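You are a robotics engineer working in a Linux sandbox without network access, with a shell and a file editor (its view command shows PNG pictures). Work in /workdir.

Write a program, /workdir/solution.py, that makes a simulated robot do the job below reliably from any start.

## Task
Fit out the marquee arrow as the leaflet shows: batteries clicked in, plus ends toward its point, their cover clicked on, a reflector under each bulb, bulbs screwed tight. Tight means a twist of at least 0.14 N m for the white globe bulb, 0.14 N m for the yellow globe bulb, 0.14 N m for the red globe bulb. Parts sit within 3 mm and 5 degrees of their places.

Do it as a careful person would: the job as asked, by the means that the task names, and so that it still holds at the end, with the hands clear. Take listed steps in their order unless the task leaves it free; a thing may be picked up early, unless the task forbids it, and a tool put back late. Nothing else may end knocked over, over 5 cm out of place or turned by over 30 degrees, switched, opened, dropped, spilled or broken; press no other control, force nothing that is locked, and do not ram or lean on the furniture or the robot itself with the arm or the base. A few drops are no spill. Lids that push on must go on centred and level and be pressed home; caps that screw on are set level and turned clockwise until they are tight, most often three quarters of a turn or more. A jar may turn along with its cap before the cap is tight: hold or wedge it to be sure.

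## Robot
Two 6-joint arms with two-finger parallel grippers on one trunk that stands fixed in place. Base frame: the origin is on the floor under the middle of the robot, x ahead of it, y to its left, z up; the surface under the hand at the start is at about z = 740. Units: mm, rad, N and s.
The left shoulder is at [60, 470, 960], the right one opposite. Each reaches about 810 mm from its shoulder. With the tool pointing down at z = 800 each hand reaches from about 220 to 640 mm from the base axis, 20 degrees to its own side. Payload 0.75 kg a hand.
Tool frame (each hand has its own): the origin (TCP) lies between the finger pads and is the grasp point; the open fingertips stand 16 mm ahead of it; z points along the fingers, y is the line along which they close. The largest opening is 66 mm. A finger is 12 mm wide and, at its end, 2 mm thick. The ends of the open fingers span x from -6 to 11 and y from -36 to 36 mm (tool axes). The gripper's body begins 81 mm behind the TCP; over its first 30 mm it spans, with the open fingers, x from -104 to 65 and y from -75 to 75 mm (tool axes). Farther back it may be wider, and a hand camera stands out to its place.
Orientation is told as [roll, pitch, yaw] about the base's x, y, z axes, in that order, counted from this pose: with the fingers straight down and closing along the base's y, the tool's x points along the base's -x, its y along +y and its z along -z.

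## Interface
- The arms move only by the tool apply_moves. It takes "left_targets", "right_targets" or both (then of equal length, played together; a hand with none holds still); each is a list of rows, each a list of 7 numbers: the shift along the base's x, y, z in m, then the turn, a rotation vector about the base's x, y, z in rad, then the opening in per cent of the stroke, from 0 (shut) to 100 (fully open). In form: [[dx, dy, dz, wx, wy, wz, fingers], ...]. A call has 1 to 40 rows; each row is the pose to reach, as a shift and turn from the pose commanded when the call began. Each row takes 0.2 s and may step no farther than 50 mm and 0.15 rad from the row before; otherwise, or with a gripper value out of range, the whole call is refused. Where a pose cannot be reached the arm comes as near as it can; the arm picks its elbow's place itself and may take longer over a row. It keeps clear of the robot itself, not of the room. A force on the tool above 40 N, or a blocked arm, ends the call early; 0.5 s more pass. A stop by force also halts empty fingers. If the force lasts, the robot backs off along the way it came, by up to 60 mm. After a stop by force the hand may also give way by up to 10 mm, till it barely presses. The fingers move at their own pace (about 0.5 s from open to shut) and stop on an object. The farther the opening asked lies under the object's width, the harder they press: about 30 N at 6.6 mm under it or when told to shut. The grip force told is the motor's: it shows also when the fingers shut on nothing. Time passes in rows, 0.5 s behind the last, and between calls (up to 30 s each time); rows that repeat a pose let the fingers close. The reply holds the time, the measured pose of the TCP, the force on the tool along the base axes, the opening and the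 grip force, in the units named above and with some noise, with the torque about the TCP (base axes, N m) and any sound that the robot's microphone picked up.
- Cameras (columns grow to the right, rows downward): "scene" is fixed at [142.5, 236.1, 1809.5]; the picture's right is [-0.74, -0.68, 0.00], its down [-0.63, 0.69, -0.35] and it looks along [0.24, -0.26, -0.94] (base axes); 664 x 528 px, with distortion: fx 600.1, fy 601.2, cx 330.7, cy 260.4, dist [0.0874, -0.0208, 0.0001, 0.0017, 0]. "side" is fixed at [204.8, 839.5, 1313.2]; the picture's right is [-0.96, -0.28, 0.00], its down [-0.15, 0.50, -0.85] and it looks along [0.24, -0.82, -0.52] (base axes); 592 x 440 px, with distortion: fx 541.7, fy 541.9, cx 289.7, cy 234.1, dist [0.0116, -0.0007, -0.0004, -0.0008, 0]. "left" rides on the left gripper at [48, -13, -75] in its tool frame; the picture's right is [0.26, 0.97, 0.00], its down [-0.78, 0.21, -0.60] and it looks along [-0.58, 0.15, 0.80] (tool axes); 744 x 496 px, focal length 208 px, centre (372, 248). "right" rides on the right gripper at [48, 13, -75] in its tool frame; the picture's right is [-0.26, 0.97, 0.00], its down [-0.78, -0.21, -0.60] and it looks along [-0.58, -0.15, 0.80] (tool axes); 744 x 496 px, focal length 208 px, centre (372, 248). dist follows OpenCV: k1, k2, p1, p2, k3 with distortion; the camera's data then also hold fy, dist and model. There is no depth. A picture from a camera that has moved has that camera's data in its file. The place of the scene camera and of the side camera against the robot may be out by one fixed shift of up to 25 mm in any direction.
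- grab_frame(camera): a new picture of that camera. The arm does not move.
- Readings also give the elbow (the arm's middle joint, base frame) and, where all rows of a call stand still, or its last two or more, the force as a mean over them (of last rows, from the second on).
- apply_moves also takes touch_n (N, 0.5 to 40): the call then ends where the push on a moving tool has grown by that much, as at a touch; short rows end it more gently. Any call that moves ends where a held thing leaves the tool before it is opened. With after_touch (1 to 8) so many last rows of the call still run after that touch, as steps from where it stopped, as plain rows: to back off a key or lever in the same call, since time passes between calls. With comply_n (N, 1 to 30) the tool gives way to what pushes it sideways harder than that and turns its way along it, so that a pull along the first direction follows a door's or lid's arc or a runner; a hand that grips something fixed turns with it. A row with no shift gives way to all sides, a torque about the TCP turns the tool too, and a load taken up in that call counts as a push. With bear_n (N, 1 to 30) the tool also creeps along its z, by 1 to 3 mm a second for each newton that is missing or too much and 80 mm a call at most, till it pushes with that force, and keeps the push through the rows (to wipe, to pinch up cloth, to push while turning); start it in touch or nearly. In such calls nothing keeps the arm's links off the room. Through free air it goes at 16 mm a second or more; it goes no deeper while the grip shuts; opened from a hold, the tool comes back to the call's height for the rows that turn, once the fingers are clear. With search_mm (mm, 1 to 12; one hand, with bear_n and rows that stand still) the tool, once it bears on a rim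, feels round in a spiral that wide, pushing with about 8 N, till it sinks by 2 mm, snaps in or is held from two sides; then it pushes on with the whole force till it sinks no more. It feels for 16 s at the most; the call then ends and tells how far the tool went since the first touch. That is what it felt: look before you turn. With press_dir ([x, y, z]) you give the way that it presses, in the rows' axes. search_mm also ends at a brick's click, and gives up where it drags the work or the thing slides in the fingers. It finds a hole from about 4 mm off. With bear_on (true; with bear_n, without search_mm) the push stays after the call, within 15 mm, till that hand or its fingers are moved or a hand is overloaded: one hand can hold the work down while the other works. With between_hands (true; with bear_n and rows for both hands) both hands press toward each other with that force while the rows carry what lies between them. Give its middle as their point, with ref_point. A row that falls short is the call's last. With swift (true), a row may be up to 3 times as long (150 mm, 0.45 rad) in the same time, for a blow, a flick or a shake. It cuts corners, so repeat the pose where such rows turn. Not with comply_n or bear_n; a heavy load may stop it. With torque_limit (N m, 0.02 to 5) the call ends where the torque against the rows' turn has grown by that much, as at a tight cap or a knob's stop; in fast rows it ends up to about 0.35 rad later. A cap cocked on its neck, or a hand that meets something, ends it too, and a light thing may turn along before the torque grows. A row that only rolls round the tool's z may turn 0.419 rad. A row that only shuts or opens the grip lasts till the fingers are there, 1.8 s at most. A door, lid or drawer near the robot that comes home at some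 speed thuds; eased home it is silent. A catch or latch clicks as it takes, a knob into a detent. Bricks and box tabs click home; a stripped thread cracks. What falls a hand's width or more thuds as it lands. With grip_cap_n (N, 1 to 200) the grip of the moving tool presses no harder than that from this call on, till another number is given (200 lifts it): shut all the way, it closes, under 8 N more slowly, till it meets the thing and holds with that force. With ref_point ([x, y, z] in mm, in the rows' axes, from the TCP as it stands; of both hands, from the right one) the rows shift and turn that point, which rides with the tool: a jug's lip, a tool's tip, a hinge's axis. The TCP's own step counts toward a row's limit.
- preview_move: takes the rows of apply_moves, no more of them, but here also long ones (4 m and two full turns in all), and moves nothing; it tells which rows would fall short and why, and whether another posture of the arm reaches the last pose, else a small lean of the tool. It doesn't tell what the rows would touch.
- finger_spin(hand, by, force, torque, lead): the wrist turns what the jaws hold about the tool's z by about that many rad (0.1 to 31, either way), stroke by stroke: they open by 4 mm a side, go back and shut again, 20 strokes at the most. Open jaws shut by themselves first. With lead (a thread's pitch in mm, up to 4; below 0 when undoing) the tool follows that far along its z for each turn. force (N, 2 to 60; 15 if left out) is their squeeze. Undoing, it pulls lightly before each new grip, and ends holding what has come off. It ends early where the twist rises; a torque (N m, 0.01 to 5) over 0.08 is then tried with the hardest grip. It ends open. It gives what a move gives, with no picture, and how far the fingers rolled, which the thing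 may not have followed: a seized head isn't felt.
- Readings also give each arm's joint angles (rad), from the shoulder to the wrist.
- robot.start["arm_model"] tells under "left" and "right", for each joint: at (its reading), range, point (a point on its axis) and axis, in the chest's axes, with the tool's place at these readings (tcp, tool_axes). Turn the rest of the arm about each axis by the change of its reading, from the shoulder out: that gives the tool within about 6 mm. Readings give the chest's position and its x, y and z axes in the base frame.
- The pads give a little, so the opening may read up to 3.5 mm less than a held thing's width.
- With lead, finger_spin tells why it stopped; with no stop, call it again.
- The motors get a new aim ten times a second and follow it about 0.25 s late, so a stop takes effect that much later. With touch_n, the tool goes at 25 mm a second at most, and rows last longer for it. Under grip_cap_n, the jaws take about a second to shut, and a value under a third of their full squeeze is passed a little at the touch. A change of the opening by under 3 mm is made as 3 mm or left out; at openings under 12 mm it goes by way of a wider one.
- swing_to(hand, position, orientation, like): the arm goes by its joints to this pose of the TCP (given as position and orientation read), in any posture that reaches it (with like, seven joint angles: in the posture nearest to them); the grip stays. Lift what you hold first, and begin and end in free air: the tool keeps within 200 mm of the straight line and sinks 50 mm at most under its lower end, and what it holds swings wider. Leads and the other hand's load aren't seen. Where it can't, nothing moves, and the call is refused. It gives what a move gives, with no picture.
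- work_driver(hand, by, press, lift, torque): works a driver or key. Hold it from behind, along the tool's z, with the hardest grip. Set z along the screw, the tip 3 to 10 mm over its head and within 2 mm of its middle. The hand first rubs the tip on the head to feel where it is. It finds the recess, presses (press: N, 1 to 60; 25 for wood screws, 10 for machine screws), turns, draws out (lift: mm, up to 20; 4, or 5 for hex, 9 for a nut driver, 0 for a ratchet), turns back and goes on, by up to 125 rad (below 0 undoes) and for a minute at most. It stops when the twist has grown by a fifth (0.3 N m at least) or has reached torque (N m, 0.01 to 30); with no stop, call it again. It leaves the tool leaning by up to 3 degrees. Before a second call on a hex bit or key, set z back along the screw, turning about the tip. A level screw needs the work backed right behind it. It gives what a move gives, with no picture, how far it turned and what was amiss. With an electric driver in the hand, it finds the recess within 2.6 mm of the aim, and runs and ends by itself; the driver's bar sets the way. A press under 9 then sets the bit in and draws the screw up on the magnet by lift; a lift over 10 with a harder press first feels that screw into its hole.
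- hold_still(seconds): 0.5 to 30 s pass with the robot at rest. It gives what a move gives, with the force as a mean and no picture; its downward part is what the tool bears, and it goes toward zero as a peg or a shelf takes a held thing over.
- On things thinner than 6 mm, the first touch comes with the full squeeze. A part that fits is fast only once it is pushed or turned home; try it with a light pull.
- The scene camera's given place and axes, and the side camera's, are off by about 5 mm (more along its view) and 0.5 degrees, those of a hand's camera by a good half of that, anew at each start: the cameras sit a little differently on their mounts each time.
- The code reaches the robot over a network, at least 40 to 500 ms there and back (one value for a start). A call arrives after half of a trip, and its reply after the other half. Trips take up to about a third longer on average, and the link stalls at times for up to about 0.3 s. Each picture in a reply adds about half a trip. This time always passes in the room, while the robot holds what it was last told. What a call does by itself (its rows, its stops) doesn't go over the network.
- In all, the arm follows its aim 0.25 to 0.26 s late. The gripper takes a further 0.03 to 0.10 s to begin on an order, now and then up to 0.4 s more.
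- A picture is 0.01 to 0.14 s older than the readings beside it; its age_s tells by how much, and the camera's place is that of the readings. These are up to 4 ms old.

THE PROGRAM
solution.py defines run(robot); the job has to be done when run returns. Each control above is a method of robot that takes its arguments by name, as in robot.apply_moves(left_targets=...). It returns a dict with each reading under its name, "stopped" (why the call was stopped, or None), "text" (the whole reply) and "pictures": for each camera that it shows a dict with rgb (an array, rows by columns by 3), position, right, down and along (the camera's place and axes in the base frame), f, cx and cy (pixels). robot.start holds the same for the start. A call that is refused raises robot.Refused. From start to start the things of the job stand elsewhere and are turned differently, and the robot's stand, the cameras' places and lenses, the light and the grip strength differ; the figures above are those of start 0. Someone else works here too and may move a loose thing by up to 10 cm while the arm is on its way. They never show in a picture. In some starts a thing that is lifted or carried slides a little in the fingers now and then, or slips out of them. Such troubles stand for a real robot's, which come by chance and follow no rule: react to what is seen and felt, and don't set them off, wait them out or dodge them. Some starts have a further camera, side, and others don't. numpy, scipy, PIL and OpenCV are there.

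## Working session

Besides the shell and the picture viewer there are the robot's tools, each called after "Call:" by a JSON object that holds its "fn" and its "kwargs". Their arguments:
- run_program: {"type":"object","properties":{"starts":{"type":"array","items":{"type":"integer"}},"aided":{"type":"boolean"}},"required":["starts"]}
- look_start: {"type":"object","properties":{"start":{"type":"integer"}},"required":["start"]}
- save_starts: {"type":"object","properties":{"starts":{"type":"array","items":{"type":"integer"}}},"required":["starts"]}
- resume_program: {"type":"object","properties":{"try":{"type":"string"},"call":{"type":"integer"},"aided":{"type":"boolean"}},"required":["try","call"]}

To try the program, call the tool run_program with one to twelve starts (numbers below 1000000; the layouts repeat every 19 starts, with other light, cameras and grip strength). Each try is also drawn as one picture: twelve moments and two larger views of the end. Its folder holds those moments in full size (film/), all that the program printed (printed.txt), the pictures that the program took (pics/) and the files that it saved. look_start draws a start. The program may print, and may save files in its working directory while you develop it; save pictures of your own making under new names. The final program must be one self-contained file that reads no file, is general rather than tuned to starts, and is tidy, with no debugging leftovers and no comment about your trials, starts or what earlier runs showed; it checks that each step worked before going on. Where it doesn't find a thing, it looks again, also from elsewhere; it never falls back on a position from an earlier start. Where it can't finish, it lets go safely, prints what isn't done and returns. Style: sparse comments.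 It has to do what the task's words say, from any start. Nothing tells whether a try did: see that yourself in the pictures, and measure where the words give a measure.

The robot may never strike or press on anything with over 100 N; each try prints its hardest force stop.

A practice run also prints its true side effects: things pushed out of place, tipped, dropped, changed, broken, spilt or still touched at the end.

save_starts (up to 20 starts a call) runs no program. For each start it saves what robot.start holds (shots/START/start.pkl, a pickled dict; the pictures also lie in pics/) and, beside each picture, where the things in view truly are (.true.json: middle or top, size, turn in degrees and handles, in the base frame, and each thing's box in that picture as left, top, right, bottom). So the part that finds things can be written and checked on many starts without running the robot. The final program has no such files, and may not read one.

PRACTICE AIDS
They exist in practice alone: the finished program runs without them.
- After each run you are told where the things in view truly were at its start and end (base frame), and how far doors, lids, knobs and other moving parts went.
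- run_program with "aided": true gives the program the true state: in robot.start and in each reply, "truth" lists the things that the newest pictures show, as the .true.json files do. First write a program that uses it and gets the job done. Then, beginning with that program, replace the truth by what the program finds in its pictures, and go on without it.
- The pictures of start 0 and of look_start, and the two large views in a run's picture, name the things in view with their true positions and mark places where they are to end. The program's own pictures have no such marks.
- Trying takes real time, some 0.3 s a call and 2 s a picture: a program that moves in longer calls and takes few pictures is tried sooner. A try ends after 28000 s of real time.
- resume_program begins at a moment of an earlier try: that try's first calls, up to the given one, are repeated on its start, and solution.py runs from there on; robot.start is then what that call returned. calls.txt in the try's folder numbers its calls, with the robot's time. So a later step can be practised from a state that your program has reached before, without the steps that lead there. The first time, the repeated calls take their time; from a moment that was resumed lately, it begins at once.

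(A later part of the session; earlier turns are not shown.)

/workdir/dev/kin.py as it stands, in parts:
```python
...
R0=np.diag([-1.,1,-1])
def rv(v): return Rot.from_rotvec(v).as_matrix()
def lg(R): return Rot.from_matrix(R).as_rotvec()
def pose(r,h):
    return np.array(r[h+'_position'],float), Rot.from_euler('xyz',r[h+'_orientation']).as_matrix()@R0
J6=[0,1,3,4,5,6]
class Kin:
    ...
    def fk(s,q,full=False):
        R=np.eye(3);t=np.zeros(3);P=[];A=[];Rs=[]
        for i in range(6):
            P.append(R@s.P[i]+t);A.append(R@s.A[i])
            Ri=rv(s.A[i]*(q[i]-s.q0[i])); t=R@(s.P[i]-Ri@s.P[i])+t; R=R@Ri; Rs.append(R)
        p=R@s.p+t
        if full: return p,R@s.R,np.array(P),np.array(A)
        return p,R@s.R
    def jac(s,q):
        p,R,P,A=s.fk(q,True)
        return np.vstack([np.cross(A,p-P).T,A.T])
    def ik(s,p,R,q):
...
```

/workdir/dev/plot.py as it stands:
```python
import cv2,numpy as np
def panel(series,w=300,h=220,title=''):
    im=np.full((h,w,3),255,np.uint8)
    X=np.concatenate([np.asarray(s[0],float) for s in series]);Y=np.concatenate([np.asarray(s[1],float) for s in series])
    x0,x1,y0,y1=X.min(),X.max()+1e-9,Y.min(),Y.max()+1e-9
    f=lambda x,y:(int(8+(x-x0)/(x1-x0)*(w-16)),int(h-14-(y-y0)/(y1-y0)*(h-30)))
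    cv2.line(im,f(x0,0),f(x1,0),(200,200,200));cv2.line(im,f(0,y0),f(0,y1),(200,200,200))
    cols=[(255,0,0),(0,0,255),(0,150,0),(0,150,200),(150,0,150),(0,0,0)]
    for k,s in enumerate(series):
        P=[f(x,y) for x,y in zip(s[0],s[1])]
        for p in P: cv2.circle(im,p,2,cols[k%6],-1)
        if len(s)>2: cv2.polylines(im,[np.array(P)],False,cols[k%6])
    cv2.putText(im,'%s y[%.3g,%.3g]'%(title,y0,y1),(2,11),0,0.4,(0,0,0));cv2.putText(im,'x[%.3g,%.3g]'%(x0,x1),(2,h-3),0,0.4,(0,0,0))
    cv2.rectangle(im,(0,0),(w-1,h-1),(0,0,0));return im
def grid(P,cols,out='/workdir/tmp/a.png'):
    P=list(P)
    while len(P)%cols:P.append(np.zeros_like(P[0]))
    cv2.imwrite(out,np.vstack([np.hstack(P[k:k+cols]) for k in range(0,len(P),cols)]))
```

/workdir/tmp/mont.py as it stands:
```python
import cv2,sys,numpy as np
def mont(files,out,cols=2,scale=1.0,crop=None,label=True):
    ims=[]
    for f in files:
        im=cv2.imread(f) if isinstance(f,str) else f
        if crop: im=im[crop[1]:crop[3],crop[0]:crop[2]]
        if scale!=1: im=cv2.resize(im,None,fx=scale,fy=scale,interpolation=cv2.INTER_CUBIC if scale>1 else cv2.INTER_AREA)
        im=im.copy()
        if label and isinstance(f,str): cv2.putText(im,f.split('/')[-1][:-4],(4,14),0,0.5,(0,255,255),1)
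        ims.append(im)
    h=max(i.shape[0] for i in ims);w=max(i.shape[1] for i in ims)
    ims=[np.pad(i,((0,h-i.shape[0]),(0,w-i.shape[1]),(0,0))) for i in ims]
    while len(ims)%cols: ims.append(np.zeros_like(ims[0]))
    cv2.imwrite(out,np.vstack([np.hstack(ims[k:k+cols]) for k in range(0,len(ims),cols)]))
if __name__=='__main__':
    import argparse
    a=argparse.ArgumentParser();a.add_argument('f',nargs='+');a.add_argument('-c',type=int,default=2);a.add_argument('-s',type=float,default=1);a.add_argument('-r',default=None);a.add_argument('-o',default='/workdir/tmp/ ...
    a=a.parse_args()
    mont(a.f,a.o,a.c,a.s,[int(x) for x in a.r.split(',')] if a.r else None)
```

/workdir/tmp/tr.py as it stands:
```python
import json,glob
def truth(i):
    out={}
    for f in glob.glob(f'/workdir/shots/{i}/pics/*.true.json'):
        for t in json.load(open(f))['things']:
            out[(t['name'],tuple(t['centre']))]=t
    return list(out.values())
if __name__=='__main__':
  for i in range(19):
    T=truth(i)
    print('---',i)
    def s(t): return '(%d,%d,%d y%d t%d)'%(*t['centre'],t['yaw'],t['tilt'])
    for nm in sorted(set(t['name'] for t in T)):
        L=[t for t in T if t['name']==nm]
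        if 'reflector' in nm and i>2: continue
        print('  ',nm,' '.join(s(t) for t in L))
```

View /workdir/tmp/a.png

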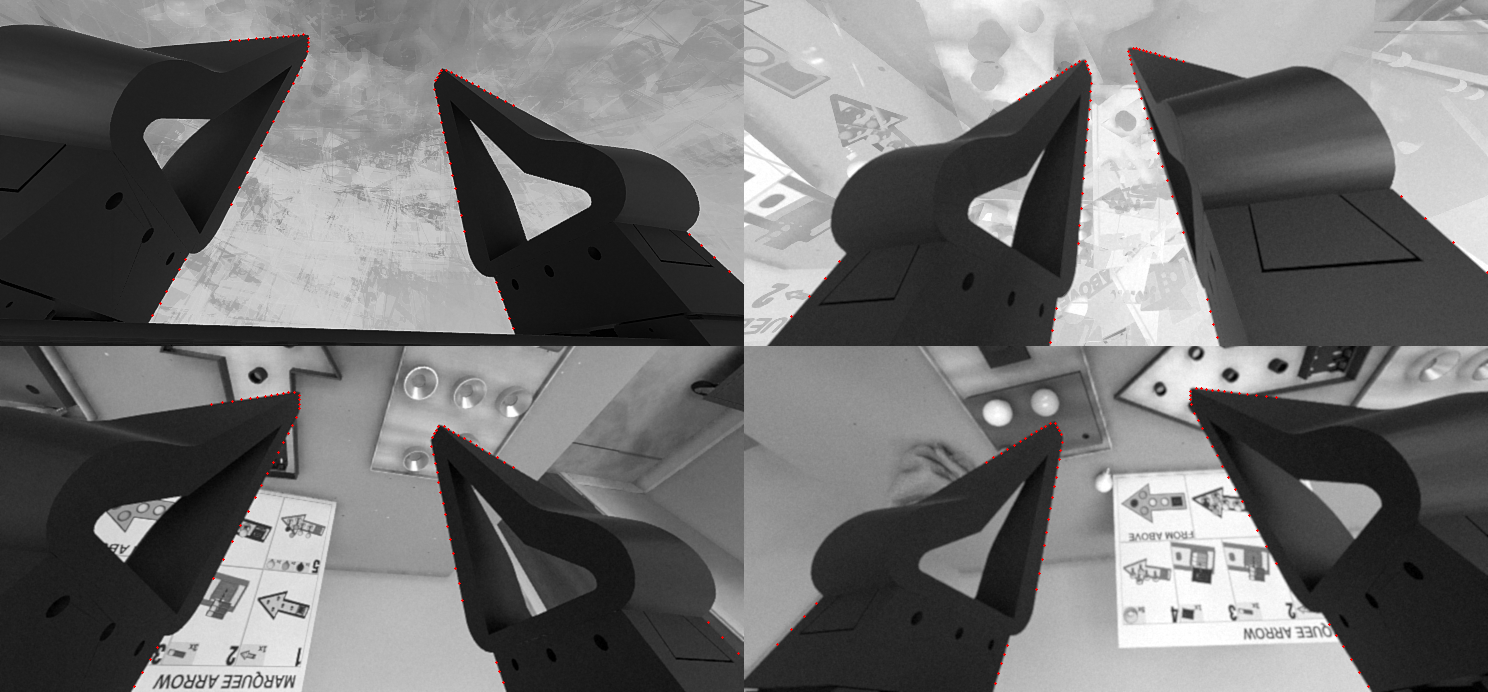

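```bash
cd /workdir/dev; cat > an12.py <<'E'
import pickle,sys
from kin import *
from plot import *
np.set_printoptions(linewidth=200,suppress=True,precision=2)
def grav(K,q):
    p,R,P,A=K.fk(q,True)
    pts=[(P[1]+P[2])/2,(P[2]+P[4])/2,P[4]+(p-P[4])*.4-R[:,0]*10];ms=[.8,.6,.8];last=[1,3,5]
    return np.array([sum(m*9.81e-3*np.cross(c-P[j],[0,0,-1])@A[j] for c,m,l in zip(pts,ms,last) if j<=l) for j in range(6)])
PP=[]
for run in ['003_start0','003_start13']:
  D=pickle.load(open(f'/workdir/runs/{run}/log.pkl','rb')); st=D['start']
  for h in ['left','right']:
    K=Kin(st,h); qc=K.q0.copy(); E=[];T=[];G=[];S=[];Dq=[]
    for e in D['log']:
        if e['h']!=h: continue
        for p,R in e['poses']: qp=qc;qc=K.ik(p,R@R0.T@K.R,qc)[0]
        qr=np.array(e['r'][h+'_joint angles'])[J6]
        qm=(K.ik(*pose(e['r'],h),qr)[0]+qr)/2
        J=K.jac(qm);J[:3]/=1000
        T.append(J.T@np.r_[e['r'][h+'_wrist_force'],e['r'][h+'_torque']]);E.append((qm-qc)*1000);G.append(grav(K,qm));S.append(e['tag']=='step');Dq.append(qc-qp)
    E,T,G,S,Dq=map(np.array,(E,T,G,S,Dq))
    print(run,h,'start tau',J.T@np.r_[st[h+'_wrist_force'],st[h+'_torque']])
    for j in range(6):
        A=np.c_[E[:,j]/1000,G[:,j],np.ones(len(E))];c=np.linalg.lstsq(A,T[:,j],rcond=None)[0]
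        print('  ',j,c,(A@c-T[:,j]).std().round(3),'step range',np.percentile(E[S,j],[5,95]),np.percentile(T[S,j],[5,95]))
        PP.append(panel([(E[~S,j],T[~S,j]),(E[S,j],T[S,j])],260,200,f'j{j}'))
grid(PP,6)
E
python3 an12.py
```

```text
003_start0 left start tau [-0.1   0.07  0.35 -0.07  0.2  -0.02]
   0 [17.15  0.    0.09] 0.305 step range [-7.57  6.22] [-0.35  0.46]
   1 [-4.16  0.16 -0.82] 0.771 step range [-19.36   8.93] [-0.99  1.41]
   2 [ 60.86   4.23 -13.92] 1.687 step range [ 9.48 30.4 ] [-2.44  2.63]
   3 [ 2.13  0.22 -0.03] 0.125 step range [0.49 3.8 ] [-0.23  0.18]
   4 [-17.57   2.88  -0.46] 1.429 step range [-10.95  -3.54] [-1.86  1.56]
   5 [ 1.96 -2.86  0.01] 0.06 step range [-9.05  3.69] [-0.11  0.08]
003_start0 right start tau [0.37 0.27 0.19 0.12 0.04 0.  ]
   0 [20.14 -0.   -0.04] 0.268 step range [-5.1   8.53] [-0.49  0.47]
   1 [ 2.32  0.15 -0.61] 0.791 step range [-18.15   9.82] [-1.    1.88]
   2 [ 72.45   4.1  -13.62] 1.756 step range [11.44 32.4 ] [-2.54  2.73]
   3 [ 2.69 -0.01 -0.04] 0.116 step range [-5.91 -4.48] [-0.25  0.17]
   4 [ 2.6  -0.4   0.08] 1.45 step range [-14.45  -6.86] [-1.82  1.63]
   5 [ 2.37 -3.4  -0.01] 0.059 step range [-4.98  6.89] [-0.09  0.08]
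003_start13 left start tau [-0.37  0.01  0.32 -0.24  0.22  0.01]
   0 [28.59  0.    0.13] 0.294 step range [-8.08  3.26] [-0.34  0.44]
   1 [ 8.74  0.19 -0.95] 0.625 step range [-23.97   4.26] [-1.2   1.32]
   2 [ 26.74   4.92 -15.46] 1.676 step range [11.02 29.88] [-2.25  2.36]
   3 [ 0.8   0.17 -0.01] 0.122 step range [5.83 7.95] [-0.23  0.2 ]
   4 [ 1.05  1.38 -0.24] 1.337 step range [-9.15 -2.31] [-1.66  1.46]
   5 [ 0.96 -2.35  0.01] 0.053 step range [-11.72  -1.8 ] [-0.09  0.07]
003_start13 right start tau [0.17 0.4  0.25 0.03 0.02 0.  ]
   0 [20.04  0.   -0.06] 0.299 step range [-3.58  7.85] [-0.42  0.44]
   1 [ 8.91  0.16 -0.87] 0.748 step range [-11.32  17.82] [-1.07  1.59]
   2 [ 91.06   4.17 -13.72] 1.51 step range [ 5.33 24.99] [-2.52  2.22]
   3 [ 1.67 -0.04 -0.03] 0.13 step range [-8.49 -7.26] [-0.2   0.25]
   4 [-13.03   0.5   -0.16] 1.393 step range [-12.04  -4.9 ] [-1.84  1.55]
   5 [ 3.28 -4.34 -0.  ] 0.065 step range [-2.15  9.72] [-0.09  0.12]
```

View /workdir/tmp/a.png

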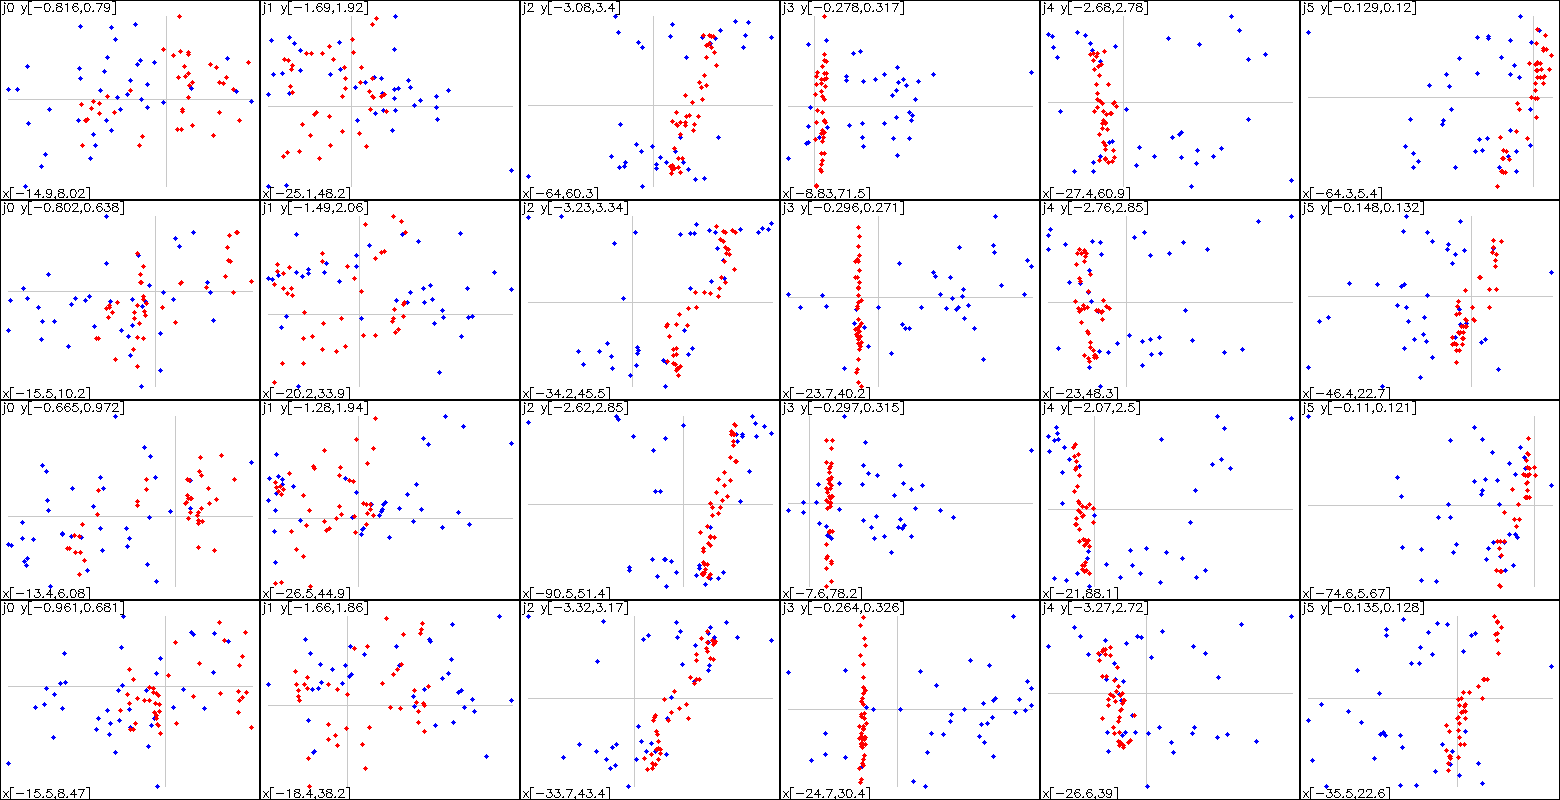

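```bash
cd /workdir/dev; cat > an12.py <<'E'
import pickle,sys
from kin import *
from scipy.optimize import least_squares
np.set_printoptions(linewidth=200,suppress=True,precision=2)
def grav(K,q):
    p,R,P,A=K.fk(q,True)
    pts=[(P[1]+P[2])/2,(P[2]+P[4])/2,P[4]+(p-P[4])*.4-R[:,0]*30];ms=[.8,.6,.8];last=[1,3,5]
    return np.array([sum(m*9.81e-3*np.cross(c-P[j],[0,0,-1])@A[j] for c,m,l in zip(pts,ms,last) if j<=l) for j in range(6)])
for run in ['003_start0','003_start13']:
  D=pickle.load(open(f'/workdir/runs/{run}/log.pkl','rb')); st=D['start']
  for h in ['left','right']:
    K=Kin(st,h); qc=K.q0.copy(); E=[];F=[];G=[];S=[];Ji=[];Dq=[]
    for e in D['log']:
        if e['h']!=h: continue
        for p,R in e['poses']: qp=qc;qc=K.ik(p,R,qc)[0]
        qr=np.array(e['r'][h+'_joint angles'])[J6]
        qm=(K.ik(*pose(e['r'],h),qr)[0]+qr)/2
        J=K.jac(qm);J[:3]/=1000
        Ji.append(np.linalg.inv(J.T));F.append(np.r_[e['r'][h+'_wrist_force'],e['r'][h+'_torque']]);E.append((qm-qc));G.append(grav(K,qm));S.append(e['tag']=='step');Dq.append(qc-qp)
    E,F,G,S,Ji,Dq=map(np.array,(E,F,G,S,Ji,Dq))
    A=np.concatenate([Ji[S]*E[S][:,None,:],np.tile(np.eye(6),(S.sum(),1,1))],2)
    c=np.linalg.lstsq(A[:,:3].reshape(-1,12),F[S,:3].ravel(),rcond=None)[0];print(run,h,'kp',c[:6],(A@c-F[S]).std(0))
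    print('  torque slope',[np.polyfit((A@c)[:,k],F[S,k],1)[0].round(2) for k in (3,4,5)])
    for j in range(6):
        B=np.c_[np.sign(Dq[:,j]),Dq[:,j],G[:,j],np.ones(len(E))][~S];cc=np.linalg.lstsq(B,E[~S,j]*1000,rcond=None)[0];print('   ',j,cc,(B@cc-E[~S,j]*1000).std().round(1))
E
python3 an12.py
```

```text
003_start0 left kp [  32.08  104.53   87.98 1497.77  -29.48    4.72] [1.17 1.07 0.73 1.46 1.42 0.08]
  torque slope [np.float64(0.01), np.float64(0.02), np.float64(0.33)]
    0 [-4.6  21.05  0.    0.76] 2.8
    1 [-10.07 -68.53   6.32 -34.71] 8.1
    2 [ -9.98   5.22 -17.16  52.94] 11.4
    3 [  -0.28 -142.33    5.09    0.21] 4.6
    4 [  0.52 -50.26  -2.18  25.85] 7.2
    5 [ -2.27 -55.87 111.96  -2.55] 5.3
003_start0 right kp [   56.78   108.79    96.18 -1885.02    -9.59    -7.13] [0.96 0.82 0.48 0.94 1.07 0.1 ]
  torque slope [np.float64(0.02), np.float64(0.03), np.float64(-0.31)]
    0 [-4.16 19.76  0.   -0.2 ] 3.0
    1 [ -10.1  -117.79    7.78  -40.93] 8.0
    2 [ -8.73 -25.39 -18.36  53.92] 9.5
    3 [  -0.77 -142.55    4.74    0.1 ] 5.3
    4 [ -1.56 -44.95 -18.4   28.96] 5.7
    5 [ -2.14 -54.03 137.66  -3.76] 5.7
003_start13 left kp [  -4.57   88.94  103.98 -418.04  -80.79   60.61] [1.02 0.94 0.59 0.67 0.74 0.19]
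  torque slope [np.float64(0.02), np.float64(0.03), np.float64(0.21)]
    0 [-2.99 33.72  0.   -0.31] 2.4
    1 [ -9.69 -78.78   7.32 -43.09] 8.1
    2 [-10.4    3.39 -31.86  95.63] 9.4
    3 [  -0.71 -124.84   15.57    2.35] 6.6
    4 [ -3.76 -12.35 -14.26  36.11] 6.3
    5 [ -2.41 -50.39  97.64  -6.7 ] 9.4
003_start13 right kp [ -28.62   94.6    93.84 -937.53  -37.37   73.98] [0.93 0.88 0.68 0.79 0.84 0.24]
  torque slope [np.float64(0.03), np.float64(0.04), np.float64(0.21)]
    0 [-3.86 26.37  0.   -0.73] 1.6
    1 [ -10.81 -107.76    6.95  -28.99] 7.9
    2 [ -7.47 -37.51 -27.8   80.26] 7.8
    3 [  -1.13 -109.21    7.55    0.03] 4.4
    4 [ -0.76 -60.88 -10.89  26.28] 4.4
    5 [ -1.31 -76.09 107.83  -3.83] 4.1
```

```bash
cd /workdir
python3 - <<'E'
import pickle,sys,numpy as np
sys.path.insert(0,'dev')
from kin import *
np.set_printoptions(linewidth=200,suppress=True,precision=4)
def Rz(a): return rv([0,0,a])
def Ry(a): return rv([0,a,0])
for h,s in(('left',-1),('right',1)):
    A=[];B=[];Ls=[]
    for i in range(19):
        st=pickle.load(open(f'shots/{i}/start.pkl','rb'));m=st['arm_model'][h];p=st['pictures'][h]
        R=np.array(m['tool_axes']).T;t=np.array(m['tcp'])+[0,0,960]
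        A.append(np.r_[R.T@(p['position']-t),R.T@p['right'],R.T@p['along']])
        q=np.array(m['at'])[J6]*[s,1,1,s,1,s];P=np.array(m['point'])
        RR=Rz(q[0])@Ry(q[1]+q[2])@Rz(q[3])@Ry(q[4])@Rz(q[5]);e=P[3]-P[1]
        Ls.append(np.r_[np.linalg.norm(e),np.linalg.norm(P[5]-P[3]),np.linalg.norm(m['tcp']-P[5]),np.arctan2(np.hypot(*e[:2]),e[2])-q[1],lg(RR.T@R),R.T@(m['tcp']-P[5])])
    print(np.mean(A,0),np.std(A,0));print(np.mean(Ls,0),np.std(Ls,0))
E
```

```text
[ 48.2077 -12.6564 -74.8505   0.2558   0.9667   0.0002  -0.5767   0.1524   0.8026] [0.2278 0.3056 0.1228 0.001  0.0003 0.001  0.0006 0.0012 0.0005]
[305.8481 300.0151 199.744    0.1959   0.      -0.0008  -0.0008   0.087   -0.0015 199.7426] [0.0367 0.0404 0.0223 0.0001 0.0001 0.0001 0.0001 0.0474 0.0387 0.0231]
[ 48.1523  12.8335 -75.2378  -0.2562   0.9666   0.0004  -0.5765  -0.1531   0.8026] [0.3334 0.2693 0.1288 0.001  0.0003 0.0011 0.0007 0.0011 0.0004]
[305.8514 299.9935 199.7482   0.1959   0.      -0.0008   0.0008   0.0831   0.0152 199.7491] [0.0194 0.0381 0.0068 0.0001 0.0001 0.0001 0.0001 0.0396 0.0462 0.0084]
```

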